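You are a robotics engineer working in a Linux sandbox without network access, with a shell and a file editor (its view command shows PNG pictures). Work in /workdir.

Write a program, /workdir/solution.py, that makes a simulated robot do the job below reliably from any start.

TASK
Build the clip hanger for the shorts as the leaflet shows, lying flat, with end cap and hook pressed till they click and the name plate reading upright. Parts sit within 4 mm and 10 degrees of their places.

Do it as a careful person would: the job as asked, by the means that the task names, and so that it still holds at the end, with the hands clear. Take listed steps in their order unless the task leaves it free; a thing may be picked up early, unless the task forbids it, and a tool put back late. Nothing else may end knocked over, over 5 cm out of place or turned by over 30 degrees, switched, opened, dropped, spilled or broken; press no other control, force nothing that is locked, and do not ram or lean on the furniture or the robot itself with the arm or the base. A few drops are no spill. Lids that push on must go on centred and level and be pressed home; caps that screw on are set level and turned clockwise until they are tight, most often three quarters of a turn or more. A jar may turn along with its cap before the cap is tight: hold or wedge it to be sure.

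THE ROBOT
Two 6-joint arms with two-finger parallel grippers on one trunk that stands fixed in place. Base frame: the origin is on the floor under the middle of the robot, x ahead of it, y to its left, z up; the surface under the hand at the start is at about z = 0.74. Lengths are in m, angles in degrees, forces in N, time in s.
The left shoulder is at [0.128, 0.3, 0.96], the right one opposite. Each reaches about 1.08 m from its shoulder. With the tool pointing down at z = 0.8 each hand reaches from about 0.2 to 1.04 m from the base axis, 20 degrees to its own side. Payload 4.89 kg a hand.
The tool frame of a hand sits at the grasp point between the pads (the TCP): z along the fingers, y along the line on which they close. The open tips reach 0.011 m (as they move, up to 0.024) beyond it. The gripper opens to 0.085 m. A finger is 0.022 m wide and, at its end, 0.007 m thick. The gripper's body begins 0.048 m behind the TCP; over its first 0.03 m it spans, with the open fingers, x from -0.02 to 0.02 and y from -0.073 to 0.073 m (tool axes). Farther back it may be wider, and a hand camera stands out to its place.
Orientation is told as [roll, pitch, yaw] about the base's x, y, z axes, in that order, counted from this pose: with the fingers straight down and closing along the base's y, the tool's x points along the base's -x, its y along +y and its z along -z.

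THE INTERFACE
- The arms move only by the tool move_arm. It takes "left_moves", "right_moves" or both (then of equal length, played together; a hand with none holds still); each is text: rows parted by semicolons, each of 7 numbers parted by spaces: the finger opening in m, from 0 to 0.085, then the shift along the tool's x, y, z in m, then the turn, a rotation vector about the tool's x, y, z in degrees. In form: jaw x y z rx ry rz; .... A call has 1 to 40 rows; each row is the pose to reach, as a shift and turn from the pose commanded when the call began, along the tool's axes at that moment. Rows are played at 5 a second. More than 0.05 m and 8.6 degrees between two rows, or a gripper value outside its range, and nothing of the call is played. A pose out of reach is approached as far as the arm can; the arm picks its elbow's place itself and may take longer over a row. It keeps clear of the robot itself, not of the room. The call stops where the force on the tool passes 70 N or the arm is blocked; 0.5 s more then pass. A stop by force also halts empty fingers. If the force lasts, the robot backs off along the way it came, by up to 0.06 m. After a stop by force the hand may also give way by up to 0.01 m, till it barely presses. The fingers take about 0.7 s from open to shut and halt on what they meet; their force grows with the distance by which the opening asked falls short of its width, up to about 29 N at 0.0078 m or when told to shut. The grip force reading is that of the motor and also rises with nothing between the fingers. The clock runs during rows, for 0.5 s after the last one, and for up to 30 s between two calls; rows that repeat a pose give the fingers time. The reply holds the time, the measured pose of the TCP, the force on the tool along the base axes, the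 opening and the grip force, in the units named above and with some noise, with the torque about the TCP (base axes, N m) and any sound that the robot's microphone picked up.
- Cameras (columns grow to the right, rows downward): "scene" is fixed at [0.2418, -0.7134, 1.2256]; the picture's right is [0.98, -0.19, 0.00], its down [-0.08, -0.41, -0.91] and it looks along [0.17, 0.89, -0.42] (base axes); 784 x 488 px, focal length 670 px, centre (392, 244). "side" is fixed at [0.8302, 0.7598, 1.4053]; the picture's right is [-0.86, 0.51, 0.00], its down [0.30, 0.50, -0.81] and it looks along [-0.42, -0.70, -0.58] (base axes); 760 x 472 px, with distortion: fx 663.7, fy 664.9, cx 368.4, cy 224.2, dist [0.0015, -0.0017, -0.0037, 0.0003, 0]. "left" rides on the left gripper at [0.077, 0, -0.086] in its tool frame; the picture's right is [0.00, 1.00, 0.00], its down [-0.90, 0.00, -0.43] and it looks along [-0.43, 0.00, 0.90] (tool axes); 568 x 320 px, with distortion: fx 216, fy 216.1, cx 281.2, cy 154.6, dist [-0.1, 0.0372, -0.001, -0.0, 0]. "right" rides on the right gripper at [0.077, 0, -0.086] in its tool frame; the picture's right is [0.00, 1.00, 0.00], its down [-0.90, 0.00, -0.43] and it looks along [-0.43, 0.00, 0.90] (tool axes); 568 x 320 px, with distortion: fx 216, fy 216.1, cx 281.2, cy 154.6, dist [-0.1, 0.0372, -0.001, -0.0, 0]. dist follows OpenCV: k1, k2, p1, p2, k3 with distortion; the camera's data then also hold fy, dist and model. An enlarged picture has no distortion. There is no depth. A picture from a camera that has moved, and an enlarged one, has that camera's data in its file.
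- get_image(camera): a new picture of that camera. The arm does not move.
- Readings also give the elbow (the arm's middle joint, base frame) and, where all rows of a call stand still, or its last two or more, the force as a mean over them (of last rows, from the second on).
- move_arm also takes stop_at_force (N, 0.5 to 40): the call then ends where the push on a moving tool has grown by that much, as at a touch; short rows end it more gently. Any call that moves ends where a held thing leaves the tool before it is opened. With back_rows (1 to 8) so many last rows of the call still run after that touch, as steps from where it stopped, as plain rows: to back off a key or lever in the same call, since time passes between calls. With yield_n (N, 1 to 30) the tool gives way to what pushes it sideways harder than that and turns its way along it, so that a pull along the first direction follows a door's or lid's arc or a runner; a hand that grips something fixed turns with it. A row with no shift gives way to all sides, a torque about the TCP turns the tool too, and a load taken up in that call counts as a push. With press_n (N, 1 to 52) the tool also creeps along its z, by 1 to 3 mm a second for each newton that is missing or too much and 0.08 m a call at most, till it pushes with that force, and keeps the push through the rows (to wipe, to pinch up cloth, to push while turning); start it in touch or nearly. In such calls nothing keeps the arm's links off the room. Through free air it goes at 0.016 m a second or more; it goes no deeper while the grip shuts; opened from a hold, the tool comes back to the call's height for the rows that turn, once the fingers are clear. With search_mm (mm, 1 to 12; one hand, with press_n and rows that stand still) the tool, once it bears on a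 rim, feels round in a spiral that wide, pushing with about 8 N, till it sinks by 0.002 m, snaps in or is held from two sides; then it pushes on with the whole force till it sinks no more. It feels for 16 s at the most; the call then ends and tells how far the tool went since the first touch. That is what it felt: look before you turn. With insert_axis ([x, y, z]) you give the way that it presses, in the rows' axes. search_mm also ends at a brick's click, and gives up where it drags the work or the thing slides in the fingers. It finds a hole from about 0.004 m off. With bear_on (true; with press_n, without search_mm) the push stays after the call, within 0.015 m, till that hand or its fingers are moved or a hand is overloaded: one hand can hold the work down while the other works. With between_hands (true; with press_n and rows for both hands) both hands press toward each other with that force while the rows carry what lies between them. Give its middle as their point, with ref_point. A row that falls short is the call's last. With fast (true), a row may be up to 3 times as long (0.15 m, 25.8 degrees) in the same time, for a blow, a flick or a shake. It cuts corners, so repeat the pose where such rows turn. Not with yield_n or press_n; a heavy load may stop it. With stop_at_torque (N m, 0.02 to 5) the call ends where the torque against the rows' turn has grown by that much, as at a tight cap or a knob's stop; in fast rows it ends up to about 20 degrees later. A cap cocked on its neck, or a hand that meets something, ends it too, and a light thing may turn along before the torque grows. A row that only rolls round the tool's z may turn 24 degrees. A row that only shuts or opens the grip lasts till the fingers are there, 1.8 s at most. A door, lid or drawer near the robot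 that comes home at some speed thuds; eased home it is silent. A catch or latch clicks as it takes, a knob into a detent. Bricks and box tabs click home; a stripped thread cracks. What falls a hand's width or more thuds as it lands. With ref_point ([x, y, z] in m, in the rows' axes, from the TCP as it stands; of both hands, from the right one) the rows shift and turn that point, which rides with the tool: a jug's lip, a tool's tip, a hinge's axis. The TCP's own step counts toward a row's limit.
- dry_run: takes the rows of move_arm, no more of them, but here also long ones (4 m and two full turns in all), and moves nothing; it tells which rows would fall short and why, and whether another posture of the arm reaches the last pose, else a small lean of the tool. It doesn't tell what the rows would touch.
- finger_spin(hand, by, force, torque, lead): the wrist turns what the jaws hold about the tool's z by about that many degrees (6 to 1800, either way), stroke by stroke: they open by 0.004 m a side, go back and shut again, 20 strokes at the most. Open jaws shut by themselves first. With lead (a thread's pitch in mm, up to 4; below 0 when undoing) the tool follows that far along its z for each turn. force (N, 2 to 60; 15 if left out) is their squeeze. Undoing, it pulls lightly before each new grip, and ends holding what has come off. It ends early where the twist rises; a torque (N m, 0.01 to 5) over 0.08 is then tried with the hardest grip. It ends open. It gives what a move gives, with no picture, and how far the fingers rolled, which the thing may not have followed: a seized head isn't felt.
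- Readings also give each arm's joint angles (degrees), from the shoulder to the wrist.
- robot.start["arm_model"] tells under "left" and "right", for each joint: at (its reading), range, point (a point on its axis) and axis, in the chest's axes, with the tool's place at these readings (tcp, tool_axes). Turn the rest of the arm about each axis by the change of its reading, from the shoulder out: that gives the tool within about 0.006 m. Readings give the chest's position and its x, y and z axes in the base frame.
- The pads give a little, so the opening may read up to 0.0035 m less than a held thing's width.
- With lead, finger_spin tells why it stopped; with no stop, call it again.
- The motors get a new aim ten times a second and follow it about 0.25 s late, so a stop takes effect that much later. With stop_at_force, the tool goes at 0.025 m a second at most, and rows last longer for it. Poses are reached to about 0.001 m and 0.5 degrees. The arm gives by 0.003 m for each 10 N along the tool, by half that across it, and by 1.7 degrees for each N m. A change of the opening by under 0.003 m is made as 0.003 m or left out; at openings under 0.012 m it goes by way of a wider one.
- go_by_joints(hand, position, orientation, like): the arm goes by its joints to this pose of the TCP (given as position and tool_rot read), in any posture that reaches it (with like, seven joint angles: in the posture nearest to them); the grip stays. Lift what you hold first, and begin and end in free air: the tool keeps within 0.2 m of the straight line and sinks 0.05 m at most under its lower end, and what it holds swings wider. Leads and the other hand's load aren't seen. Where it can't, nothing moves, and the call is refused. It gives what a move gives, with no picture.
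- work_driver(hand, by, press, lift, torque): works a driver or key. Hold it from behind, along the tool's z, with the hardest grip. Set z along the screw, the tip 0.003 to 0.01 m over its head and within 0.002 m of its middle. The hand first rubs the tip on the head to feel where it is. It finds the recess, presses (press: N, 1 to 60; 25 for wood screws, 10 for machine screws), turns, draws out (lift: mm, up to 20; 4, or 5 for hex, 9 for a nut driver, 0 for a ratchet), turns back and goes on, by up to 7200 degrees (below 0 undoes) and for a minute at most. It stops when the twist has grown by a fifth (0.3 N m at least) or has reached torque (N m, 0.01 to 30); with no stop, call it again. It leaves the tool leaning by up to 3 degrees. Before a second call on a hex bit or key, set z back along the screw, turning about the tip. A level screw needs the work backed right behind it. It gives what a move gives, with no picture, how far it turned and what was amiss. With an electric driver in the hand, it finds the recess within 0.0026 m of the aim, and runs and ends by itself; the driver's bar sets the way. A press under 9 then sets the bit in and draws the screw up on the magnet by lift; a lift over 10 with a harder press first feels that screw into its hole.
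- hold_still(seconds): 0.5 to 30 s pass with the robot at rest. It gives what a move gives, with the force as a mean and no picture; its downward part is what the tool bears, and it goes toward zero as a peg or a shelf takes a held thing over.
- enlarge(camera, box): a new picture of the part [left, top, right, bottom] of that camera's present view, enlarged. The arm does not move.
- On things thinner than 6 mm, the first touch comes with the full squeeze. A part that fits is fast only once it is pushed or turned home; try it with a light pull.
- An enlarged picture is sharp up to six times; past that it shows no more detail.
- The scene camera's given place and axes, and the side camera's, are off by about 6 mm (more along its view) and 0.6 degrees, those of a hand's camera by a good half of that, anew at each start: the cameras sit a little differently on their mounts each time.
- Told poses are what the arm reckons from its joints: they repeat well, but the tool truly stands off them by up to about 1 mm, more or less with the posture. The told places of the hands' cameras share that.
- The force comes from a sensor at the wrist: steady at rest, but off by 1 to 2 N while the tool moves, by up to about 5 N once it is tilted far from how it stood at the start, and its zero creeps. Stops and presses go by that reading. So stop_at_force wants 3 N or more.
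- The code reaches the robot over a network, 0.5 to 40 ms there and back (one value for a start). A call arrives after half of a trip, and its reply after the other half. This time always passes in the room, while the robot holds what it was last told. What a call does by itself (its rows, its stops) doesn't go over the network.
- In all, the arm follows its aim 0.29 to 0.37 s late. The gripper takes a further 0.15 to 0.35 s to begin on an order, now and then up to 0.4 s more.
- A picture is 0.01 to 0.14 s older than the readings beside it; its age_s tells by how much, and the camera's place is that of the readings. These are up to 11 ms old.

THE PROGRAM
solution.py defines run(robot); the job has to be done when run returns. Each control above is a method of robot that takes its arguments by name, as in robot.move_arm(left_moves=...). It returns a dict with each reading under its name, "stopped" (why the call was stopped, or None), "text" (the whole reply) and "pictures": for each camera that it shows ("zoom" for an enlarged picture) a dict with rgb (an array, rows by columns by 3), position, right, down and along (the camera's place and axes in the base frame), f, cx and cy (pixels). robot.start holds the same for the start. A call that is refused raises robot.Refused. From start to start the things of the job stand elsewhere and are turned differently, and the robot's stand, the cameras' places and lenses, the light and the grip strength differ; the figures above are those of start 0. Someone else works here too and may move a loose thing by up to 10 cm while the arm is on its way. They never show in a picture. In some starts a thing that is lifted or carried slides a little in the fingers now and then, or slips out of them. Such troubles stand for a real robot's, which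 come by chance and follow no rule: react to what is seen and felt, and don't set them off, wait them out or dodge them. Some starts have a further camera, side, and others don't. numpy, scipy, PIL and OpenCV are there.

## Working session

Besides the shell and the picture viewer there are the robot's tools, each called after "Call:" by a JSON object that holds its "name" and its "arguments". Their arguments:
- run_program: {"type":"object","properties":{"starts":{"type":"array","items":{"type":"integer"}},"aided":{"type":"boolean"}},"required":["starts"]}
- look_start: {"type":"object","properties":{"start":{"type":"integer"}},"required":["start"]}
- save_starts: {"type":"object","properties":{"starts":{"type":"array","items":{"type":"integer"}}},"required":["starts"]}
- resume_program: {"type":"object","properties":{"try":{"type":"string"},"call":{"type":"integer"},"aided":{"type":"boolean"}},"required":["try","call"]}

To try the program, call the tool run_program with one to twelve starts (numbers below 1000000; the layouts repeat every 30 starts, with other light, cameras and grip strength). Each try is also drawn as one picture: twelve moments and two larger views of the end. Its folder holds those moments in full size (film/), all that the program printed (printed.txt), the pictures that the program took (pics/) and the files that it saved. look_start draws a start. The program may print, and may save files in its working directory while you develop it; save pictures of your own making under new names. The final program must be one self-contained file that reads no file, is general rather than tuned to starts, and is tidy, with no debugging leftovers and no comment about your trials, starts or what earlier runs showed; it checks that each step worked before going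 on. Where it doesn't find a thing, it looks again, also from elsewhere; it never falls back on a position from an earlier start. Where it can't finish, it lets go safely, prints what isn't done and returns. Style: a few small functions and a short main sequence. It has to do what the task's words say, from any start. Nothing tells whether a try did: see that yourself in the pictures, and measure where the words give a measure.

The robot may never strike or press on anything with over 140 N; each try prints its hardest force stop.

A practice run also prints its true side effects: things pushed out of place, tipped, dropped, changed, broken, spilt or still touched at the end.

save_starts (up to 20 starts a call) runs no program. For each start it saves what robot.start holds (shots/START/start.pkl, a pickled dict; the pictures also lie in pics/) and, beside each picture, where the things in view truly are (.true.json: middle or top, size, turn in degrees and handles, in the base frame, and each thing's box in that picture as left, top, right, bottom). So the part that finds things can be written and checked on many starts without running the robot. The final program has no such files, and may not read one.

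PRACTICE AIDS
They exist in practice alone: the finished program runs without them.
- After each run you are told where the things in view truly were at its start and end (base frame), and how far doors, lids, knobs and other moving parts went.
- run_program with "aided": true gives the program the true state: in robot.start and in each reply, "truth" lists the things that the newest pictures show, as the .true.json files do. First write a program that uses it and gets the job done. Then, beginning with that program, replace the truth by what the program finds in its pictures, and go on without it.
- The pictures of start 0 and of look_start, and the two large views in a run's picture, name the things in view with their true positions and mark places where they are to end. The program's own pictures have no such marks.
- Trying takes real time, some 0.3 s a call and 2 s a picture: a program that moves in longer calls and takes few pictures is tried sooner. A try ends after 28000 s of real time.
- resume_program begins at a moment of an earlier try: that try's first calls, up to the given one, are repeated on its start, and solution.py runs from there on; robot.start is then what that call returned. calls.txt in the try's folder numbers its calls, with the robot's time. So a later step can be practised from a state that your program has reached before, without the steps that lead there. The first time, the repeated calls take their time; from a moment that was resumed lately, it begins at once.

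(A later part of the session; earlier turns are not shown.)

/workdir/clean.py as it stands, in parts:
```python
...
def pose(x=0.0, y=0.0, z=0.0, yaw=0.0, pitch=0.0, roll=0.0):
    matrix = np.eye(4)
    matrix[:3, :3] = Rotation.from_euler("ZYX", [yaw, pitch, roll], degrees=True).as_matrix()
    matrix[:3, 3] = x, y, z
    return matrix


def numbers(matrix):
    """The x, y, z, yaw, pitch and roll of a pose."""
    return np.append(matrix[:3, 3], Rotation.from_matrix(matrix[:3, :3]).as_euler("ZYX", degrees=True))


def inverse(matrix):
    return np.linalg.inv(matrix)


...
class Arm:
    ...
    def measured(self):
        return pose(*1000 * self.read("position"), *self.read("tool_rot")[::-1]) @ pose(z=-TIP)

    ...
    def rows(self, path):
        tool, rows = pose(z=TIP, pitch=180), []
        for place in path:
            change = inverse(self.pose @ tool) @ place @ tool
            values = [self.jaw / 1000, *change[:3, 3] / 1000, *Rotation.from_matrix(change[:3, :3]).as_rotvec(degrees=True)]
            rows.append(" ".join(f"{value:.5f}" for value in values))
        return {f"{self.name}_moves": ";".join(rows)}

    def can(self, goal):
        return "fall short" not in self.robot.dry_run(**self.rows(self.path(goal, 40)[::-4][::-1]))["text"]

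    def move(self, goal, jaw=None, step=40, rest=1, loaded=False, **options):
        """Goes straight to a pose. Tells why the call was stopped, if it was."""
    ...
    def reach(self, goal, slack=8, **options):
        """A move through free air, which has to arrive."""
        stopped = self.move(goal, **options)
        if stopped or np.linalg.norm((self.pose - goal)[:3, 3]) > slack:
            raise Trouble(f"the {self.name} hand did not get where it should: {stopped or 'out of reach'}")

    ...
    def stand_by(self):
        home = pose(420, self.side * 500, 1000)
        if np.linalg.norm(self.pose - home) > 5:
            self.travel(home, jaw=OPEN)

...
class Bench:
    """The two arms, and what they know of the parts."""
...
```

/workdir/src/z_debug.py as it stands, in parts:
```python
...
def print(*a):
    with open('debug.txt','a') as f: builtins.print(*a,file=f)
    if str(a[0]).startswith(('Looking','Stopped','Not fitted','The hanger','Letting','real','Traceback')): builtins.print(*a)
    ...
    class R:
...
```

```bash
cd /workdir; for d in runs/021_* runs/024_*; do echo "== $d"; awk '/^press_cap|^press_hook/{f=1; print} /^set_in|^survey|^lay/{f=0} f' $d/debug.txt | grep -E "^press|left.*(stopped in row|snap)" | sed 's/stopped.*/STOP/' | cut -c1-130; done
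```

```text
== runs/021_start1
press_cap end cap t=244/245
press_cap end cap t=244/245
      t285 left [449.9 138.5 748.6  89.9   0.   -0. ] err [ 3.56 -0.8  -0.4  -0.19 -0.5   0.1 ] F [-0.5 12.4  0.3] w 15.6 snap 
press_hook hook t=327/295
press_hook hook t=327/295
      t379 left [555.7 -22.9 748.9  -0.1  10.   -0. ] err [ 6.4   0.69  3.08  0.16 -1.3  -0.13] F [20.4  1.2 -2.4] w 4.8 snap 
== runs/021_start10
press_cap end cap t=300/301
press_cap end cap t=300/301
      t343 left [451.3 137.  749.   89.8   0.   -0. ] err [ 4.67 -0.47 -0.3  -0.16 -0.7   0.1 ] F [ 0.4 15.  -0.1] w 15.7 snap 
== runs/021_start11
press_cap end cap t=312/313
press_cap end cap t=312/313
      t354 left [399.9 138.3 748.5  90.1   0.   -0. ] err [ 3.77 -0.13 -0.7   0.05 -0.5   0.2 ] F [-0.5 11.6  0.7] w 15.1 snap 
press_hook hook t=398/364
press_hook hook t=398/364
      t450 left [508.4 -22.1 749.1   0.1  10.   -0. ] err [ 5.83  0.26  2.78  0.19 -1.    0.07] F [17.9  0.1 -1.7] w 4.8 snap 
== runs/021_start12
press_cap end cap t=267/268
press_cap end cap t=267/268
      t311 left [498.8 136.7 747.2  90.1   0.   -0. ] err [ 4.67  0.26 -0.8   0.24 -0.7  -0.1 ] F [ 1.1 12.5 -0.8] w 15.6 snap 
press_hook hook t=354/321
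press_hook hook t=354/321
      t408 left [604.9 -22.  747.6  -0.   10.   -0. ] err [ 6.55  0.77  2.22  0.23 -0.9  -0.24] F [21.5 -1.  -2.3] w 4.8 snap 
== runs/021_start13
== runs/021_start14
press_cap end cap t=316/316
press_cap end cap t=316/316
      t358 left [500.9 140.2 748.5  89.9   0.   -0. ] err [ 4.22 -0.23  0.    0.21 -0.5   0.1 ] F [-1.2 10.4 -0.9] w 15.6 snap 
press_hook hook t=401/368
press_hook hook t=401/368
      t442 left [628.1 -21.5 749.   -0.1  10.   -0. ] err [ 7.08  0.45  1.32  0.05 -0.4  -0.31] F [-0.3  0.3 -1.2] w 4.8  STOP
      t445 left [628.1 -23.  749.   -0.1  10.   -0. ] err [ 6.61  0.04  1.19  0.05  0.3  -0.11] F [-0.9  1.  -0.6] w 4.8  STOP
      t459 left [608.8 -21.4 747.5  -0.1  10.   -0. ] err [ 5.78  0.79  1.03 -0.25 -0.9   0.14] F [15.8  2.1 -4. ] w 4.8 snap 
== runs/021_start15
== runs/021_start16
press_cap end cap t=281/282
press_cap end cap t=281/282
      t321 left [400.3  88.8 750.2  90.    0.   -0. ] err [ 3.95  0.41 -0.7   0.13 -0.6   0.1 ] F [-0.2 10.  -0.6] w 15.6 snap 
press_hook hook t=362/330
press_hook hook t=362/330
      t410 left [507.7 -72.7 749.7  -0.2  10.   -0. ] err [ 6.47  0.37  2.07  0.31 -1.3  -0.25] F [16.9  0.1 -1.5] w 4.8 snap 
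== runs/021_start2
press_cap end cap t=473/474
press_cap end cap t=473/474
      t512 left [450.2 191.3 749.7  89.5   0.   -0. ] err [ 3.79 -0.07 -0.2   0.11 -0.7  -0.2 ] F [ 0.8 12.2 -0.4] w 15.5 snap 
press_hook hook t=553/522
press_hook hook t=553/522
      t604 left [555.3  29.5 750.1  -0.8  10.   -0. ] err [ 7.22  0.72  3.03  0.26 -1.3   0.15] F [21.3  1.3 -2.6] w 4.7 snap 
== runs/021_start7
== runs/021_start8
press_cap end cap t=307/308
press_cap end cap t=307/308
press_cap end cap t=333/321
press_cap end cap t=333/321
      t374 left [449.8 201.2 748.1  90.1   0.   -0. ] err [ 1.93  0.31 -0.5   0.14  0.1   0.1 ] F [ 0.7  1.4 -0.9] w 15.2  STOP
      t392 left [451.3 174.2 748.1  90.1   0.   -0. ] err [ 8.13  0.14 -0.8   0.24 -1.1   0.1 ] F [ 0.3 29.5 -1. ] w 13.2 snap 
press_hook hook t=437/404
press_hook hook t=437/404
      t490 left [557.3  28.7 748.4  -0.1  10.   -0. ] err [ 6.72  0.94  2.82  0.22 -1.3  -0.04] F [20.3  0.8 -3.8] w 4.7 snap 
== runs/021_start9
press_cap end cap t=276/276
press_cap end cap t=276/276
      t315 left [400.2 138.1 748.2  90.1   0.   -0. ] err [ 3.46  0.41 -0.8  -0.01 -0.5   0.  ] F [ 0.7 11.2  0.8] w 15.1 snap 
press_hook hook t=355/324
press_hook hook t=355/324
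      t405 left [509.  -22.9 748.9   0.1  10.   -0. ] err [ 6.1   0.35  2.84  0.14 -1.   -0.22] F [19.5  0.3 -2. ] w 4.9 snap 
== runs/024_start0
press_cap end cap t=328/329
press_cap end cap t=328/329
      t370 left [399.8 238.6 749.6  90.1   0.   -0. ] err [ 4.12  0.62 -0.4  -0.13 -0.6   0.2 ] F [-0.3 14.2 -0.2] w 15.2 snap 
press_hook hook t=414/381
press_hook hook t=414/381
      t468 left [506.5  78.9 749.5   0.2  10.   -0. ] err [ 6.65  0.08  2.82  0.03 -1.1  -0.1 ] F [20.2  1.2 -2.9] w 5.0 snap 
== runs/024_start10
press_cap end cap t=308/309
press_cap end cap t=308/309
      t350 left [450.4 138.6 748.9  90.    0.   -0. ] err [ 3.61 -0.44 -0.5   0.1  -0.4   0.  ] F [ 0.1 10.1  0. ] w 15.7 snap 
press_hook hook t=393/360
press_hook hook t=393/360
      t447 left [556.8 -22.9 749.3  -0.1  10.   -0. ] err [ 7.39  0.74  3.16  0.18 -1.2   0.07] F [21.4  1.7 -2.8] w 4.8 snap 
== runs/024_start13
press_cap end cap t=299/300
press_cap end cap t=299/300
      t341 left [449.5 135.9 748.9  90.    0.   -0. ] err [ 4.36  0.73 -0.7   0.01 -0.7  -0.2 ] F [-0.8 13.7 -0.3] w 15.6 snap 
press_hook hook t=382/351
press_hook hook t=382/351
      t434 left [555.7 -23.8 749.7  -0.1  10.   -0. ] err [ 6.68  0.74  2.62 -0.04 -1.    0.11] F [17.9  0.4 -3. ] w 4.8 snap 
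== runs/024_start15
press_cap end cap t=326/327
press_cap end cap t=326/327
      t369 left [650.3  88.9 749.3  89.9   0.   -0. ] err [ 4.1  -0.37 -0.6  -0.37 -0.7  -0.1 ] F [-1.6 12.6 -0.5] w 15.6 snap 
press_hook hook t=411/379
press_hook hook t=411/379
press_hook hook t=467/462
press_hook hook t=467/462
press_hook hook t=533/499
press_hook hook t=533/499
      t566 left [777.1 171.1 751.4   0.5  10.    0. ] err [-0.58 -0.44  0.34  0.3   0.1  -0.15] F [-1.7  0.   0.6] w 4.8  STOP
press_hook hook t=588/583
press_hook hook t=588/583
press_hook hook t=653/620
press_hook hook t=653/620
press_hook hook t=710/679
press_hook hook t=710/679
press_hook hook t=765/760
press_hook hook t=765/760
press_hook hook t=835/800
press_hook hook t=835/800
press_hook hook t=895/861
press_hook hook t=895/861
== runs/024_start17
press_cap end cap t=532/533
press_cap end cap t=532/533
      t575 left [450.7  89.8 749.8  89.4   0.   -0. ] err [ 3.84  0.13 -0.5   0.23 -0.4   0.  ] F [ 0.5 11.2  0.5] w 15.6 snap 
press_hook hook t=617/585
press_hook hook t=617/585
      t668 left [557.  -71.4 749.7  -0.6  10.   -0. ] err [ 6.7   0.92  2.43  0.03 -1.2  -0.31] F [19.3 -0.6 -2.5] w 4.7 snap 
== runs/024_start18
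press_cap end cap t=333/333
press_cap end cap t=333/333
      t373 left [449.3 188.7 749.   90.1  -0.   -0. ] err [ 3.92  0.04 -0.2   0.   -0.5   0.3 ] F [-0.1 11.3 -0.5] w 15.2 snap 
press_hook hook t=414/382
press_hook hook t=414/382
      t465 left [555.8  28.2 749.    0.1  10.   -0. ] err [ 5.93  0.03  3.49  0.15 -1.1   0.07] F [19.6 -1.6 -3.4] w 4.8 snap 
== runs/024_start19
press_cap end cap t=342/343
press_cap end cap t=342/343
      t385 left [449.9 138.  748.3  90.    0.   -0. ] err [ 3.03 -0.4   0.1  -0.08 -0.5  -0.1 ] F [ 0.  10.7 -1.1] w 15.6 snap 
press_hook hook t=428/396
press_hook hook t=428/396
      t482 left [556.8 -23.7 749.4  -0.1  10.   -0. ] err [ 6.88  0.6   3.45  0.22 -1.3   0.06] F [18.9  1.  -2.4] w 4.9 snap 
== runs/024_start3
press_cap end cap t=256/256
press_cap end cap t=256/256
      t296 left [450.2 189.  748.7  90.    0.   -0. ] err [ 3.82  0.56 -0.6   0.4  -0.7   0.1 ] F [-0.6 11.5 -0.7] w 15.7 snap 
press_hook hook t=338/306
press_hook hook t=338/306
      t391 left [556.6  28.1 749.4  -0.1  10.   -0. ] err [ 7.07  0.5   3.1   0.02 -1.2  -0.  ] F [20.5  0.2 -2.7] w 4.9 snap 
== runs/024_start34
press_cap end cap t=298/299
press_cap end cap t=298/299
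      t340 left [550.   88.3 749.9  89.9   0.   -0. ] err [ 4.26 -0.49 -0.5   0.06 -0.5  -0.1 ] F [-0.7 12.5  2.2] w 15.6 snap 
press_hook hook t=384/351
press_hook hook t=384/351
      t437 left [657.5 -72.6 750.3  -0.3  10.   -0. ] err [ 6.3   1.3   2.27  0.07 -1.   -0.11] F [18.7 -1.  -1.7] w 4.8 snap 
== runs/024_start35
press_cap end cap t=326/327
press_cap end cap t=326/327
      t370 left [400.6 136.1 749.3  89.9  -0.   -0. ] err [ 3.71  0.65 -0.3   0.13 -0.4   0.2 ] F [-0.7 13.2 -1.1] w 15.1 snap 
press_hook hook t=412/380
press_hook hook t=412/380
      t467 left [507.  -22.2 749.5  -0.4  10.    0. ] err [ 6.95  0.3   2.57  0.19 -1.1  -0.03] F [19.7 -0.1 -4.2] w 4.7 snap 
== runs/024_start7
== runs/024_start8
press_cap end cap t=346/347
press_cap end cap t=346/347
      t389 left [450.3 187.9 749.4  89.8   0.   -0. ] err [ 3.57  0.54 -0.3   0.05 -0.5   0.  ] F [ 0.2 11.7 -0.1] w 15.5 snap 
press_hook hook t=433/400
press_hook hook t=433/400
      t485 left [557.5  26.5 749.9  -0.4  10.   -0. ] err [ 5.86  0.74  2.98  0.17 -1.1   0.07] F [18.5 -0.5 -3.7] w 4.7 snap 
```

```bash
cd /workdir; for d in runs/021_start11 runs/021_start16 runs/024_start0 runs/024_start13 runs/024_start8 runs/024_start18; do echo "== $d"; awk '/^thread/{f=1} /^press_cap|^survey/{f=0} f' $d/debug.txt | sed 's/stopped in row/S/; s/(right hand).*//' | sed 's/  */ /g' | cut -c1-190 | grep -v "left \["; done
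```

```text
== runs/021_start11
thread rod t=212/170
 find frame (right) pic 29 sc 0.96 [439.1 -19.8 753.2 0.1 -0. -0. ] 0.93 | true [440. -20. 754.] yaw -90.0 tilt 90 z [746. 762.] | seat err 
 find sleeve (right) pic 30 sc 0.92 [398.6 -20.4 753.2 90.1 -0. 0. ] 0.95 | true [400. -20. 754.] yaw -180.0 tilt 90 z [746. 762.] | seat err [-0.6 0.5 0. ]
 find right clip (right) pic 31 sc 0.96 [ 389.4 -142.4 753.2 0.1 -0. 0. ] 0.97 | true [ 390. -142. 754.] yaw -90.0 tilt 0 z [746. 762.] | seat err [ 0.1 0.5 -0. ]
 find left clip (right) pic 32 sc 0.98 [388.8 103.6 753.2 0.1 -0. 0. ] 0.98 | true [389. 103. 754.] yaw -90.0 tilt 0 z [746. 762.] | seat err [-0.2 0.5 -0. ]
 find rod (right) pic 33 sc 0.78 [261.5 -39.7 758.2 90.1 0. 0. ] 0.83 [261.5 -38.7 759.1 90.1 0. 1.1] 0.89 | true [262. -39. 759.] yaw -180.0 tilt 90 z [752. 766.] | seat err 
 t236 right [261.6 -86.7 752.7 90.1 0. 0. ] err [ 0.15 0.19 0.39 -0.2 0.1 -0. ] F [0.6 0.4 0.1] w 21.9 
 t237 right [261.6 -86.7 752.7 90.1 0. 0. ] err [-0.45 -0.5 0.29 -0.2 0.1 -0. ] F [ 0.2 -0.5 0.9] w 5.6 
 t252 right [ 399.7 -395.8 748. 90.1 0. -0. ] err [0.29 0.1 0.4 0.31 0.1 0. ] F [ 0.4 -0.3 -0.7] w 5.6 
 t262 right [ 399.4 -191.8 748. 90.1 0. -0. ] err [ 0.8 -0.27 0.4 0.21 -0.4 0.1 ] F [ 0.9 -0.7 -1.3] w 5.6 
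 t269 right [ 399.6 -307.9 747.7 90.1 0. -0. ] err [ 0.34 -0.68 0.29 0.21 0.1 -0.1 ] F [ 0.2 -0.4 -0.2] w 24.0 
 t270 right [ 399.6 -307.9 747.7 90.1 0. -0. ] err [ 0.3 -0.48 0.39 -0.29 0.2 -0.1 ] F [ 0.5 -0.6 -0.2] w 13.9 
 t274 right [ 399.4 -190.9 747.7 90.1 0. -0. ] err [-78.82 0.03 0.49 0.21 -0. 0.3 ] F [0.6 0.2 0. ] w 13.9 S 10 
 t278 right [ 399.4 -190.9 747.7 89.7 0. -0. ] err [-80.17 -0.06 0.39 -0.24 -0.1 -0.2 ] F [-0.3 1.9 2.8] w 13.9 S 3 
 t281 right [ 399.4 -190.9 747.7 90.1 -0.3 -0. ] err [-81.9 -0.05 0.69 -0.09 -0.15 0.1 ] F [0.7 2.6 2.4] w 13.9 S 3 
 t284 right [ 399.4 -190.9 747.7 90.1 0.4 -0. ] err [-84.92 -0.31 -0.53 -0.09 0.15 -0.3 ] F [0.1 2.8 2.9] w 13.9 S 2 
 t287 right [ 399.4 -190.9 747.7 90.4 0. -0. ] err [-86.62 0.29 -0.21 0.06 -0. 0.1 ] F [-0.5 1.4 4.6] w 13.9 S 3 
 t292 right [ 399.4 -190.9 747.7 89.7 -0.3 -0. ] err [-64.45 0.06 0.18 0.16 -0.05 0.4 ] F [0.1 2.4 2.6] w 13.9 S 8 
 t295 right [ 399.4 -190.9 747.7 89.7 0.4 -0. ] err [-65.54 -0.54 -0.61 0.26 -0.05 -0.3 ] F [-0.3 2. 3.8] w 13.9 S 3 
 t298 right [ 399.4 -190.9 747.7 90.4 -0.3 -0. ] err [-67.11 0.48 0.3 -0.44 0.35 0.2 ] F [0.3 0.9 0.4] w 13.9 S 3 
 t301 right [ 399.4 -190.9 747.7 90.4 0.4 -0. ] err [-69.55 0.29 -0.54 -0.04 -0.25 -0.3 ] F [1.5 0.4 0. ] w 13.9 S 2 
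 t308 right [ 399.4 -190.9 747.7 89.4 0. -0. ] err [-0.87 0.08 -0.21 0.21 0.6 0. ] F [-0.1 -1.5 -0.1] w 13.9 
 t309 right [ 399.4 -184.9 747.7 89.4 0. -0. ] err [-1.35 -0.39 -0.21 0.21 0.1 0.1 ] F [ 0. -4.2 0.2] w 13.9 
== runs/021_start16
thread rod t=184/163
 find frame (right) pic 28 sc 0.96 [439.6 -69.8 754.6 0.1 -0. -0. ] 0.85 | true [440. -70. 754.] yaw -90.0 tilt 90 z [746. 762.] | seat err 
 find sleeve (right) pic 29 sc 0.90 [399.8 -69.1 754.6 89.8 -0. 0. ] 0.98 | true [400. -70. 754.] yaw 179.0 tilt 90 z [746. 762.] | seat err [ 0.7 -0.2 -0.3]
 find right clip (right) pic 30 sc 0.97 [ 389.9 -192.9 754.6 -0.4 -0. -0. ] 0.97 | true [ 390. -193. 754.] yaw -90.0 tilt 0 z [746. 762.] | seat err [ 0.1 -0. -0.4]
 find left clip (right) pic 31 sc 0.97 [389.5 53.5 754.6 -0.1 -0. 0. ] 0.97 | true [389. 53. 754.] yaw -90.0 tilt 0 z [746. 762.] | seat err [ 0.1 0.4 -0.2]
 find rod (right) pic 32 sc 0.91 [261.9 -90. 759.6 90. 0. 0. ] 0.86 [261.9 -89.5 759.3 90. 0.1 1.7] 0.85 | true [262. -90. 759.] yaw -180.0 tilt 90 z [752. 766.] | seat err 
 t206 right [ 261.9 -137. 754.1 90. 0. 0. ] err [-0.09 0.58 0.15 -0.23 0.1 -0.1 ] F [ 0.1 -0.3 0. ] w 22.1 
 t207 right [ 261.9 -137. 754.1 90. 0. 0. ] err [-0.19 0.58 0.15 -0.23 0.1 -0.1 ] F [ 0. -0.2 0.4] w 5.5 
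 t221 right [ 400.1 -445.5 749.2 90.1 0. -0. ] err [ 0.19 0.22 0.1 -0.18 0.1 -0.2 ] F [-0.1 -0.2 -0.6] w 5.5 
 t232 right [ 399.8 -241.5 749.2 90.1 0. -0. ] err [ 0.06 -0.18 0.3 -0.18 -0.3 0.2 ] F [-0.1 -0.4 -0.9] w 5.5 
 t238 right [ 400. -357.9 749.1 90.1 0. -0. ] err [ 0.05 -0.51 0.34 -0.08 -0. 0. ] F [0.5 0.2 0.4] w 24.0 
 t240 right [ 400. -357.9 749.1 90.1 0. -0. ] err [ 0.09 -0.31 0.55 -0.08 -0.1 0. ] F [ 0.1 -0.2 -0.4] w 13.9 
 t242 right [ 399.8 -240.9 749.1 90.1 0. -0. ] err [-102.01 -0.13 0.35 -0.08 -0.1 0. ] F [0.6 1.5 0.5] w 13.9 S 5 
 t246 right [ 399.8 -240.9 749.1 89.7 0. -0. ] err [-94.09 -1.02 0.35 0.27 0.1 0. ] F [ 0.1 -0.3 0.3] w 13.9 S 5 
 t249 right [ 399.8 -240.9 749.1 90.1 -0.3 -0. ] err [-95.41 0.06 0.63 -0.08 0.25 -0. ] F [-0.3 0.5 4.4] w 13.9 S 3 
 t253 right [ 399.8 -240.9 749.1 90.1 0.4 -0. ] err [-72.69 0.33 -0.4 -0.08 -0.25 0. ] F [0.7 2. 3. ] w 13.9 S 7 
 t256 right [ 399.8 -240.9 749.1 90.4 0. -0. ] err [-74.11 0.28 -0.05 -0.03 -0.1 0. ] F [0.4 2.9 3.5] w 13.9 S 3 
 t259 right [ 399.8 -240.9 749.1 89.7 -0.3 -0. ] err [-77.06 -0.68 0.22 0.27 0.15 -0.1 ] F [1.2 0.2 2.5] w 13.9 S 2 
 t262 right [ 399.8 -240.9 749.1 89.7 0.4 -0. ] err [-73.46 -0.28 -0.4 -0.03 0.15 0.1 ] F [ 0.2 0.8 -0.5] w 13.9 S 4 
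 t265 right [ 399.8 -240.9 749.1 90.4 -0.3 -0. ] err [-63.61 0.4 0.23 -0.23 0.25 -0. ] F [-0.1 1.3 -0.4] w 13.9 S 5 
 t268 right [ 399.8 -240.9 749.1 90.4 0.4 -0. ] err [-65.33 0.56 -0.35 -0.33 -0.15 0.1 ] F [ 0.7 0.5 -0.2] w 13.9 S 2 
 t272 right [ 399.8 -240.9 749.1 89.4 0. -0. ] err [-59.19 -0.81 -0.05 0.32 0.1 0. ] F [ 0.2 0.1 -0.4] w 13.9 S 4 
 t277 right [ 399.8 -240.9 749.1 90.1 -0.7 -0. ] err [ 0.19 -0.45 0.05 0.12 -0.1 -0.2 ] F [0.9 0.1 0. ] w 13.9 
 t279 right [ 399.8 -234.9 749.1 90.1 -0.7 -0. ] err [-1.36 0.24 -0.14 0.02 -0. -0.2 ] F [ 0.9 -0.5 0.2] w 13.9 S 4 
== runs/024_start0
thread rod t=237/215
 find frame (right) pic 35 sc 0.96 ag 1.00 [440.2 80.1 753.7 -0. -0. -0. ] 0.94 | true [440. 80. 754.] yaw -90.0 tilt 90 z [746. 762.] | seat err 
 find sleeve (right) pic 36 sc 0.91 ag 1.00 [399.2 81.5 753.7 89.9 -0. -0. ] 0.98 | true [399. 81. 754.] yaw -179.0 tilt 90 z [746. 762.] | seat err [ 1.4 1. -0.1]
 find right clip (right) pic 37 sc 0.97 ag 0.75 [390.4 -42.2 753.7 -0.2 -0. -0. ] 0.97 | true [390. -42. 754.] yaw -90.0 tilt 0 z [746. 762.] | seat err [ 0.2 0.7 -0.2]
 find left clip (right) pic 38 sc 0.98 ag 0.74 [391.1 203.5 753.7 -0. -0. -0. ] 0.97 | true [390. 203. 754.] yaw -90.0 tilt 0 z [746. 762.] | seat err [ 0.9 0.3 -0. ]
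 find rod (right) pic 39 sc 0.97 ag 0.78 [262.2 60.2 758.7 90.1 0. -0. ] 0.94 [262.2 60.6 758.4 90.1 0.2 -0.2] 0.96 | true [262. 61. 759.] yaw -180.0 tilt 90 z [752. 766.] | seat err 
 t261 right [262.2 13.2 753.2 90.1 0. -0. ] err [ 0.21 -0.27 -0.38 0.24 0.1 -0.2 ] F [ 0.6 -0.3 0.2] w 22.1 
 t263 right [262.2 13.2 753.2 90.1 0. -0. ] err [ 0.21 -0.27 -0.28 0.24 0.1 -0.2 ] F [ 0.3 -0.6 0.4] w 5.6 
 t278 right [ 400.1 -295.1 747.9 90. 0. -0. ] err [ 0.1 -0.23 -0.1 0.31 0.1 -0.2 ] F [ 0.4 0.3 -1. ] w 5.6 
 t289 right [400.2 -91.1 747.9 90. 0. -0. ] err [ 0.32 -0.05 0.2 -0.19 -0.2 0.2 ] F [ 0. -1.1 -1.6] w 5.6 
 t295 right [ 400.2 -207.9 748.2 90. 0. -0. ] err [-0.15 -0.13 0.32 -0.19 -0. -0.2 ] F [-0.3 0.2 0. ] w 24.1 
 t297 right [ 400.2 -207.9 748.2 90. 0. -0. ] err [-0.25 0.03 0.32 0.31 -0. -0.3 ] F [0.2 0.3 0.1] w 13.9 
 t301 right [400.2 -90.9 748.2 90. 0. -0. ] err [-60.65 0.61 0.12 0.11 -0. 0.1 ] F [ 0.5 0.4 -0.1] w 13.9 S 14 
 t304 right [400.2 -90.9 748.2 89.6 0. -0. ] err [-63.3 -0.48 0.32 -0.04 -0.1 0.1 ] F [ 0.5 0.7 -0.2] w 13.9 S 2 
 t308 right [400.2 -90.9 748.2 90. -0.3 -0. ] err [-65.9 -0.49 0.52 -0.39 0.25 0.1 ] F [ 0.2 1.1 -1. ] w 13.9 S 2 
 t311 right [400.2 -90.9 748.2 90. 0.4 -0. ] err [-59.77 0.64 -0.34 0.21 -0.05 -0.3 ] F [ 0.9 1. -0.1] w 13.9 S 4 
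 t314 right [400.2 -90.9 748.2 90.3 0. -0. ] err [-61.04 0.72 0.22 -0.04 -0. 0.2 ] F [0.4 0.6 0.2] w 13.9 S 3 
 t318 right [400.2 -90.9 748.2 89.6 -0.3 -0. ] err [-56.24 -1.04 0.36 0.16 0.35 0.1 ] F [ 0.4 0.9 -0.3] w 13.9 S 4 
 t323 right [400.2 -90.9 748.2 89.6 0.4 -0. ] err [-0.43 -0.26 0.12 -0.04 -0.15 -0.3 ] F [-0.2 -1.2 2.5] w 13.9 
 t325 right [400.2 -84.9 748.2 89.6 0.4 -0. ] err [-2.12 0.13 0.21 -0.14 0.05 -0.3 ] F [ 0.7 -0.3 0.2] w 13.9 S 5 
== runs/024_start13
thread rod t=212/172
 find frame (right) pic 29 sc 0.93 ag 1.00 [489.5 -19.9 753.3 0. -0. -0. ] 0.88 | true [490. -20. 754.] yaw -90.0 tilt 90 z [746. 762.] | seat err 
 find sleeve (right) pic 30 sc 0.91 ag 1.00 [449.6 -20.6 753.3 90. -0. -0. ] 0.96 | true [450. -20. 754.] yaw -179.0 tilt 90 z [746. 762.] | seat err [-0.8 -0.1 -0.1]
 find right clip (right) pic 31 sc 0.96 ag 0.73 [ 438.7 -142.8 753.3 0.3 -0. 0. ] 0.96 | true [ 439. -143. 754.] yaw -90.0 tilt 0 z [746. 762.] | seat err [-0.9 0.1 0.3]
 find left clip (right) pic 32 sc 0.97 ag 0.71 [438.3 102.5 753.3 -0.2 -0. 0. ] 0.97 | true [439. 103. 754.] yaw -90.0 tilt 0 z [746. 762.] | seat err [-1.2 -0.6 -0.2]
 find rod (right) pic 33 sc 0.81 ag 0.90 [311.8 -39.9 758.3 90.1 0. 0. ] 0.71 [311.7 -37.9 759.4 90. 0.3 2. ] 0.84 | true [312. -40. 759.] yaw -180.0 tilt 90 z [752. 766.] | seat err 
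 t235 right [311.8 -86.9 752.8 90.1 0. 0. ] err [ 0.24 -0.14 -0.32 -0.17 -0. 0.1 ] F [-0.8 0.1 0. ] w 21.6 
 t237 right [311.8 -86.9 752.8 90.1 0. 0. ] err [ 0.28 -0.14 -0.32 0.33 -0.1 0.1 ] F [-0.4 0.1 0. ] w 5.5 
 t252 right [ 449.6 -395.1 747.5 90. 0. -0. ] err [ 0.3 0.88 0.8 -0.11 -0. -0.3 ] F [ 0.2 -0.7 -0.3] w 5.5 
 t263 right [ 449.6 -191.1 747.5 90. 0. -0. ] err [ 0.54 0.4 0.3 -0.11 -0.1 0.1 ] F [-0.1 -0.5 -1.4] w 5.5 
 t269 right [ 449.6 -307.9 747.8 90. 0. -0. ] err [ 0.06 -0.27 0.28 -0.11 -0.2 0.1 ] F [ 0.2 0.3 -0.2] w 24.0 
 t270 right [ 449.6 -307.9 747.8 90. 0. -0. ] err [ 0.06 -0.17 0.28 0.39 -0.2 0.1 ] F [-0.4 -0.3 -0.1] w 14.1 
 t275 right [ 449.6 -190.9 747.8 90. 0. -0. ] err [-49.25 -0.07 0.38 0.09 0.3 -0.1 ] F [ 0.1 1.3 -0.4] w 14.1 S 16 
 t278 right [ 449.6 -190.9 747.8 89.7 0. -0. ] err [-49.92 -0.71 0.28 -0.16 -0. 0.3 ] F [-1.2 1.2 0.3] w 14.1 S 3 
 t281 right [ 449.6 -190.9 747.8 90. -0.3 -0. ] err [-49.74 0.34 0.39 0.19 0.15 -0.3 ] F [-0.3 0.1 2.1] w 14.1 S 3 
 t284 right [ 449.6 -190.9 747.8 90. 0.4 -0. ] err [-50.75 0.55 -0.13 -0.01 -0.05 0.2 ] F [-1.6 1. 3. ] w 14.1 S 3 
 t287 right [ 449.6 -190.9 747.8 90.4 0. -0. ] err [-50.72 0.38 0.18 0.14 -0. 0. ] F [-0.6 2.4 2.5] w 14.1 S 3 
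 t290 right [ 449.6 -190.9 747.8 89.7 -0.3 -0. ] err [-47.97 -0.81 0.08 -0.16 -0.25 -0.2 ] F [-0.4 1.9 3.8] w 14.1 S 3 
 t296 right [ 449.6 -190.9 747.8 89.7 0.4 -0. ] err [-0.89 0.7 0.08 -0.16 0.05 0.1 ] F [ 0.1 -2.2 3.5] w 14.1 
 t296 right [ 449.6 -184.9 747.8 89.7 0.4 -0. ] err [-5.75 0.27 -0.05 -0.16 -0.05 0.1 ] F [0. 1.1 2.8] w 14.1 S 2 
== runs/024_start8
thread rod t=257/236
 find frame (right) pic 36 sc 0.97 ag 1.00 [489.1 30.3 753.1 0. -0. -0. ] 0.95 | true [490. 30. 754.] yaw -90.0 tilt 90 z [746. 762.] | seat err 
 find sleeve (right) pic 37 sc 0.92 ag 1.00 [448.5 30.2 753.1 90. -0. -0. ] 0.96 | true [449. 30. 754.] yaw 180.0 tilt 90 z [746. 762.] | seat err [-0.1 0.6 -0.1]
 find right clip (right) pic 38 sc 0.97 ag 0.76 [440.2 -92. 753.1 0. -0. -0. ] 0.97 | true [440. -93. 754.] yaw -90.0 tilt 0 z [746. 762.] | seat err [1.1 0.7 0. ]
 find left clip (right) pic 39 sc 0.98 ag 0.70 [440.4 153.3 753.1 -0.5 -0. -0. ] 0.97 | true [440. 153. 754.] yaw -90.0 tilt 0 z [746. 762.] | seat err [ 1.4 0. -0.5]
 find rod (right) pic 40 sc 0.86 ag 0.86 [311.6 10.8 758.1 90.1 0. 0. ] 0.88 [311.6 10.7 758.1 90.1 -0. 0.6] 0.88 | true [312. 11. 759.] yaw -180.0 tilt 90 z [752. 766.] | seat err 
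 t281 right [311.6 -36.2 752.6 90.1 0. 0. ] err [-0.45 -0.08 0.14 -0.16 -0. -0.2 ] F [0.6 0.2 0.8] w 22.5 
 t283 right [311.6 -36.2 752.6 90.1 0. 0. ] err [-0.45 -0.08 0.04 -0.06 -0. -0.2 ] F [0. 0.1 1.1] w 5.5 
 t298 right [ 449.3 -345.7 747.6 90. 0. -0. ] err [ 0.24 -0.28 0.1 -0.03 -0.2 0.1 ] F [ 0.2 -0.8 -0.1] w 5.5 
 t309 right [ 449.2 -141.7 747.6 90. 0. -0. ] err [ 0.26 0.71 -0.6 0.27 -0. 0.1 ] F [ 0.4 -1. -0.1] w 5.5 
 t316 right [ 449.2 -257.7 747.6 90. 0. -0. ] err [-0.15 0.53 0.14 -0.23 -0.1 0. ] F [-0.4 -0.6 1. ] w 24.0 
 t317 right [ 449.2 -257.7 747.6 90. 0. -0. ] err [-0.15 0.63 0.24 -0.13 -0.1 0. ] F [-0.3 -0.7 1.1] w 14.0 
 t321 right [ 449.2 -140.7 747.6 90. 0. -0. ] err [-73.5 -0.59 0.14 -0.13 -0. 0. ] F [0.2 0.8 0.6] w 14.0 S 11 
 t326 right [ 449.2 -140.7 747.6 89.7 0. -0. ] err [-42.7 0.47 0.14 0.22 -0. 0.1 ] F [-1.2 1.1 2.6] w 14.0 S 10 
 t329 right [ 449.2 -140.7 747.6 90. -0.3 -0. ] err [-43.81 -0.31 0.41 -0.13 0.15 -0. ] F [-0.4 0.2 0.7] w 14.0 S 3 
 t333 right [ 449.2 -140.7 747.6 90. 0.4 -0. ] err [-45.42 0.11 -0.23 0.17 -0.05 -0.2 ] F [-0.4 2.5 3.8] w 14.0 S 3 
 t336 right [ 449.2 -140.7 747.6 90.4 0. -0. ] err [-46.85 0.47 0.14 -0.18 -0.1 0.2 ] F [0. 2.7 3.7] w 14.0 S 3 
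 t341 right [ 449.2 -140.7 747.6 89.7 -0.3 -0. ] err [-1.2 0.15 0.05 -0.08 0.35 0.2 ] F [-0.1 -2.9 4.2] w 14.0 
 t343 right [ 449.2 -134.7 747.6 89.7 -0.3 -0. ] err [-1.05 -0.08 0.15 -0.08 0.25 -0.1 ] F [ 0.9 -5.3 4.9] w 14.0 
== runs/024_start18
thread rod t=229/189
 find frame (right) pic 31 sc 0.96 ag 1.00 [490.9 29.8 754.6 0. -0. -0. ] 0.97 | true [490. 30. 754.] yaw -90.0 tilt 90 z [746. 762.] | seat err 
 find sleeve (right) pic 32 sc 0.92 ag 1.00 [450.8 29.9 754.6 90.1 -0. -0. ] 0.95 | true [450. 30. 754.] yaw -179.0 tilt 90 z [746. 762.] | seat err [0.1 0. 0.1]
 find right clip (right) pic 33 sc 0.97 ag 0.78 [441.4 -92.8 754.6 0.2 -0. 0. ] 0.96 | true [440. -93. 754.] yaw -90.0 tilt 0 z [746. 762.] | seat err [0.5 0.4 0.2]
 find left clip (right) pic 34 sc 0.98 ag 0.77 [441.2 152.9 754.6 -0.3 -0. 0. ] 0.97 | true [440. 153. 754.] yaw -90.0 tilt 0 z [746. 762.] | seat err [ 0.4 0.1 -0.3]
 find rod (right) pic 35 sc 0.94 ag 0.79 [313. 10.6 759.6 90.1 -0. -0. ] 0.89 [312.9 10.6 759.3 90.1 0. 0.1] 0.93 | true [312. 11. 759.] yaw -180.0 tilt 90 z [752. 766.] | seat err 
 t252 right [313.1 -36.4 754.1 90.1 -0. -0. ] err [ 0.15 0.27 0.1 -0.13 -0.1 0. ] F [0.6 0.4 0.1] w 22.0 
 t254 right [313.1 -36.4 754.1 90.1 -0. -0. ] err [ 0.05 0.27 0.1 -0.13 -0.1 0. ] F [0.5 0.5 0.1] w 5.5 
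 t269 right [ 451. -345.6 749.2 90. 0. -0. ] err [ 0.37 -0.22 0.5 -0.02 -0.1 0. ] F [ 0.5 0.5 -0.6] w 5.5 
 t277 right [ 450.9 -141.6 749.2 90. 0. -0. ] err [-65.24 0.68 -0.4 0.28 0.4 0.1 ] F [ 0.8 -1.1 -1.5] w 5.5 S 30 
 t280 right [ 450.9 -141.6 749.2 89.5 0. -0. ] err [-65.09 -0.58 -0.3 -0.12 -0.2 -0.1 ] F [ 0.8 -2.1 -2.4] w 5.5 S 3 
 t283 right [ 450.9 -141.6 749.2 90. -0.5 -0. ] err [-65.15 -0.05 0.37 -0.12 0.2 -0.2 ] F [ 0.4 -0.7 -1.5] w 5.5 S 3 
 t286 right [ 450.9 -141.6 749.2 90. 0.5 -0. ] err [-64.99 0.2 -0.97 0.18 -0.2 0.4 ] F [ 1. 0. -1.7] w 5.5 S 3 
 t289 right [ 450.9 -141.6 749.2 90.5 0. -0. ] err [-64.81 0.27 0.3 0.08 0.1 -0.3 ] F [ 1. -0.7 -2.1] w 5.5 S 3 
 t292 right [ 450.9 -141.6 749.2 89.5 -0.5 -0. ] err [-64.9 -0.35 0.87 0.08 0.1 0.2 ] F [ 0.4 -2.3 -2.2] w 5.5 S 3 
 t295 right [ 450.9 -141.6 749.2 89.5 0.5 -0. ] err [-64.67 -0.41 -1.06 -0.02 -0. -0.2 ] F [ 0. -0.9 -1.6] w 5.5 S 3 
 t298 right [ 450.9 -141.6 749.2 90.5 -0.5 -0. ] err [-64.35 1.08 0.76 -0.42 -0. 0.2 ] F [ 0.5 -1. -2.3] w 5.5 S 3 
 t302 right [ 450.9 -141.6 749.2 90.5 0.5 -0. ] err [-64.17 0.25 -1.06 -0.02 -0. -0.1 ] F [ 0.3 -0.3 -1.2] w 5.5 S 3 
 t305 right [ 450.9 -141.6 749.2 89. 0. -0. ] err [-64.1 -1.37 0.3 0.28 0.1 -0.2 ] F [ 1.2 -1.9 -1.2] w 5.5 S 3 
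 t308 right [ 450.9 -141.6 749.2 90. -1. -0. ] err [-64.09 0.18 0.62 -0.22 0.1 0.1 ] F [ 0.7 -0.6 -1.8] w 5.5 S 3 
 t313 right [ 450.9 -141.6 749.2 90. 1. -0. ] err [ 0.3 0.01 0.41 0.08 -0. -0. ] F [ 0.2 0.1 -0.5] w 5.5 
 t320 right [ 451. -258.2 749.1 90. 0. -0. ] err [ 0.02 0.19 -0.1 0.08 -0.1 0.1 ] F [ 0. -0.2 1. ] w 24.0 
 t322 right [ 451. -258.2 749.1 90. 0. -0. ] err [ 0.02 0.29 -0.1 0.08 -0.1 0.1 ] F [ 0.2 -0.1 0.4] w 14.1 
 t328 right [ 450.9 -141.2 749.1 90. 0. -0. ] err [-0.2 -0.64 0. 0.08 0.2 0.1 ] F [ 0.1 -0.6 -0.7] w 14.1 
 t330 right [ 450.9 -135.2 749.1 90. 0. -0. ] err [-0.86 -0.54 0.2 0.08 0.1 0.1 ] F [ 0.6 -0.4 -0.4] w 14.1 
```

```bash
cd /workdir; cat > src/t_near.py <<'E'

def run(robot):
    bench=Bench(robot); L,R=bench.arms
    T={t['name']:t for t in robot.start['truth']}
    c=np.array(T['wooden hanger frame']['centre'])*1000
    F=pose(c[0],c[1],c[2]+40)
    L.stand_by()
    for hp in (-30,-34):
        L.stand_by()
        R.reach(F@pose(-2.5,0,-0.5,pitch=hp),jaw=35)
        for pitch in (10,5,2,0,-3):
            L.move(F@pose(119,0,-4.5,pitch=pitch),jaw=0,rest=2)
            far=numbers(inverse(F@pose(119,0,-4.5,pitch=pitch))@L.measured())
            us=[u for u in range(119,40,-3) if L.can(F@pose(u,0,-4.5,pitch=pitch))]
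            txt=robot.dry_run(**L.rows([F@pose(40,0,-4.5,pitch=pitch)]))['text']
            builtins.print(hp,pitch,'short',far,'u ok',us[:1],us[-1:],txt[:200])
    L.move(F@pose(100,0,-4.5,pitch=2),jaw=0,rest=2)
    for cam in ('scene','side'):
        try: robot.get_image(camera=cam)
        except Exception: pass
    L.stand_by(); R.stand_by()
E
cat clean.py src/z_debug.py src/t_near.py > solution.py
```

```text
(no output)
```

Call:
{"name": "run_program", "arguments": {"starts": [15,0,16], "aided": true}}

```text
start 15: the program ran to its end; ended at 47 s after 299 calls; force stops 0; side effects: none; picture: runs/025_start15/film.png
truly, at the start (base frame, m): waistband clip middle [0.777, 0.271, 0.754], turned 175.0 degrees; waistband clip middle [0.666, -0.352, 0.754], turned -76.0 degrees; non-slip sleeve middle [0.567, -0.04, 0.754], turned 180.0 degrees; hanger rod middle [0.512, -0.09, 0.759], turned -180.0 degrees; size cube middle [0.66, -0.31, 0.754], turned -90.0 degrees; name plate middle [0.593, -0.352, 0.752], turned 132.0 degrees; rod end cap middle [0.572, 0.18, 0.753], turned 90.0 degrees; swivel hook middle [0.784, 0.17, 0.756], turned -90.0 degrees; wooden hanger frame middle [0.69, -0.07, 0.754], turned -90.0 degrees; green project board middle [0.682, -0.07, 0.75], turned -90.0 degrees; clip hanger leaflet middle [1.022, -0.073, 0.873], turned -90.0 degrees
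truly, at the end (base frame, m): waistband clip middle [0.777, 0.271, 0.754], turned 175.0 degrees; waistband clip middle [0.666, -0.352, 0.754], turned -76.0 degrees; non-slip sleeve middle [0.567, -0.04, 0.754], turned 180.0 degrees; hanger rod middle [0.512, -0.09, 0.759], turned -180.0 degrees; size cube middle [0.66, -0.31, 0.754], turned -90.0 degrees; name plate middle [0.593, -0.352, 0.752], turned 132.0 degrees; rod end cap middle [0.572, 0.18, 0.753], turned 90.0 degrees; swivel hook middle [0.784, 0.17, 0.756], turned -90.0 degrees
-30 10 short [-10.1  12.7   1.2  -0.1  -0.4   0.1] u ok [104] [41] every row is in reach
-30 5 short [ 0.2  0.2  0.6 -0.1  0.1 -0.3] u ok [119] [41] every row is in reach
-30 2 short [ 0.1 -0.   0.5 -0.1  0.  -0.3] u ok [119] [41] every row is in reach
-30 0 short [ 0.8  0.1  0.6 -0.1  0.1 -0.2] u ok [119] [41] every row is in reach
-30 -3 short [-0.1 -0.1  0.3  0.  -0.1  0. ] u ok [119] [41] every row is in reach
-34 10 short [-9.5 14.3  2.7  0.1 -0.4 -0. ] u ok [104] [41] every row is in reach
-34 5 short [0.5 0.7 0.6 0.1 0.2 0.2] u ok [119] [41] every row is in reach
-34 2 short [ 0.7  0.2 -0.1  0.1  0.1 -0. ] u ok [119] [41] every row is in reach
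-34 0 short [ 0.5  0.1 -0.6  0.1 -0.3  0. ] u ok [119] [41] every row is in reach
-34 -3 short [-0.1 -0.1  0.2  0.1  0.2  0.1] u ok [119] [41] every row is in reach

start 0: the program ran to its end; ended at 43 s after 299 calls; force stops 0; side effects: none; picture: runs/025_start0/film.png
truly, at the start (base frame, m): waistband clip middle [0.373, 0.288, 0.754], turned -163.0 degrees; waistband clip middle [0.226, -0.075, 0.754], turned 176.0 degrees; non-slip sleeve middle [0.317, 0.11, 0.754], turned 178.0 degrees; hanger rod middle [0.262, 0.06, 0.759], turned -180.0 degrees; size cube middle [0.41, -0.16, 0.754], turned -90.0 degrees; name plate middle [0.577, -0.215, 0.752], turned 149.0 degrees; rod end cap middle [0.322, 0.33, 0.753], turned 90.0 degrees; swivel hook middle [0.534, 0.32, 0.756], turned -90.0 degrees; wooden hanger frame middle [0.44, 0.08, 0.754], turned -90.0 degrees; clip hanger leaflet middle [0.771, 0.079, 0.873], turned -87.0 degrees; green project board middle [0.432, 0.08, 0.75], turned -90.0 degrees
truly, at the end (base frame, m): waistband clip middle [0.373, 0.288, 0.754], turned -163.0 degrees; waistband clip middle [0.226, -0.075, 0.754], turned 176.0 degrees; non-slip sleeve middle [0.317, 0.11, 0.754], turned 178.0 degrees; hanger rod middle [0.262, 0.06, 0.759], turned -180.0 degrees; size cube middle [0.41, -0.16, 0.754], turned -90.0 degrees; name plate middle [0.577, -0.215, 0.752], turned 149.0 degrees; rod end cap middle [0.322, 0.33, 0.753], turned 90.0 degrees; swivel hook middle [0.534, 0.32, 0.756], turned -90.0 degrees
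-30 10 short [ 0.1  0.  -0.4 -0.2  0.  -0.2] u ok [119] [41] every row is in reach
-30 5 short [0.5 0.5 0.3 0.4 0.  0.2] u ok [119] [41] every row is in reach
-30 2 short [-0.3  0.   0.3  0.  -0.1  0.1] u ok [119] [41] every row is in reach
-30 0 short [ 0.2 -0.2  0.4  0.   0.  -0.3] u ok [119] [41] every row is in reach
-30 -3 short [-0.1 -0.2 -0.5  0.  -0.1  0.1] u ok [119] [47] left hand would fall short: row 1 (row 1: the arm would meet the other arm; short by 0.007 m and 0.0 degrees; no clear posture reaches the last pose from here; it does with the tool turned by [-15.0, 
-34 10 short [ 0.5  0.9 -0.6 -0.   0.1  0.1] u ok [119] [41] every row is in reach
-34 5 short [-0.1  0.2  0.1  0.   0.  -0.1] u ok [119] [41] every row is in reach
-34 2 short [ 0.3  0.7 -0.1  0.   0.1  0. ] u ok [119] [41] every row is in reach
-34 0 short [ 0.6 -0.8  0.1  0.   0.   0.1] u ok [119] [41] every row is in reach
-34 -3 short [ 0.6 -0.2 -0.6  0.  -0.1  0.1] u ok [119] [41] every row is in reach

start 16: the program ran to its end; ended at 38 s after 299 calls; force stops 0; side effects: none; picture: runs/025_start16/film.png
truly, at the start (base frame, m): waistband clip middle [0.584, 0.242, 0.754], turned 39.0 degrees; waistband clip middle [0.355, -0.344, 0.754], turned 60.0 degrees; non-slip sleeve middle [0.317, -0.04, 0.754], turned 177.0 degrees; hanger rod middle [0.262, -0.09, 0.759], turned -180.0 degrees; size cube middle [0.41, -0.31, 0.754], turned -90.0 degrees; name plate middle [0.551, -0.25, 0.752], turned 53.0 degrees; rod end cap middle [0.322, 0.18, 0.753], turned 90.0 degrees; swivel hook middle [0.534, 0.17, 0.756], turned -90.0 degrees; wooden hanger frame middle [0.44, -0.07, 0.754], turned -90.0 degrees; green project board middle [0.432, -0.07, 0.75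], turned -90.0 degrees; clip hanger leaflet middle [0.759, -0.049, 0.873], turned -92.0 degrees
truly, at the end (base frame, m): waistband clip middle [0.584, 0.242, 0.754], turned 39.0 degrees; waistband clip middle [0.355, -0.344, 0.754], turned 60.0 degrees; non-slip sleeve middle [0.317, -0.04, 0.754], turned 177.0 degrees; hanger rod middle [0.262, -0.09, 0.759], turned -180.0 degrees; size cube middle [0.41, -0.31, 0.754], turned -90.0 degrees; name plate middle [0.551, -0.25, 0.752], turned 53.0 degrees; rod end cap middle [0.322, 0.18, 0.753], turned 90.0 degrees; swivel hook middle [0.534, 0.17, 0.756], turned -90.0 degrees; blue denim shorts middle [0.467, 0.82, 0.745], its own corners (two of the hem, then the upper outer ends) [[0.705, 1.136, 0.753], [0.704, 0.504, 0.748], [0.226, 0.622, 0.747], [0.226, 1.015, 0.757]], the middle of its top edge [0.225, 0.82, 0.744], 100% lying open
-30 10 short [-0.5 -0.3 -0.3 -0.1  0.1  0. ] u ok [119] [41] every row is in reach
-30 5 short [ 0.3  0.3  0.  -0.1 -0.2  0.2] u ok [119] [41] every row is in reach
-30 2 short [ 0.3  0.3 -0.2  0.   0.   0.1] u ok [119] [41] every row is in reach
-30 0 short [-0.2 -0.3 -0.3 -0.1  0.  -0.3] u ok [119] [41] every row is in reach
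-30 -3 short [ 0.3  0.1  0.3  0.   0.2 -0.2] u ok [119] [41] every row is in reach
-34 10 short [-0.4 -0.2 -1.  -0.1  0.   0.1] u ok [119] [41] every row is in reach
-34 5 short [-0.7 -0.3  0.1 -0.2 -0.2  0. ] u ok [119] [41] every row is in reach
-34 2 short [-0.  -0.1 -0.2  0.4  0.2 -0. ] u ok [119] [41] every row is in reach
-34 0 short [-0.3  0.4 -0.2 -0.1  0.   0. ] u ok [119] [41] every row is in reach
-34 -3 short [-0.3  0.  -0.1 -0.1 -0.1  0.1] u ok [119] [41] every row is in reach
```

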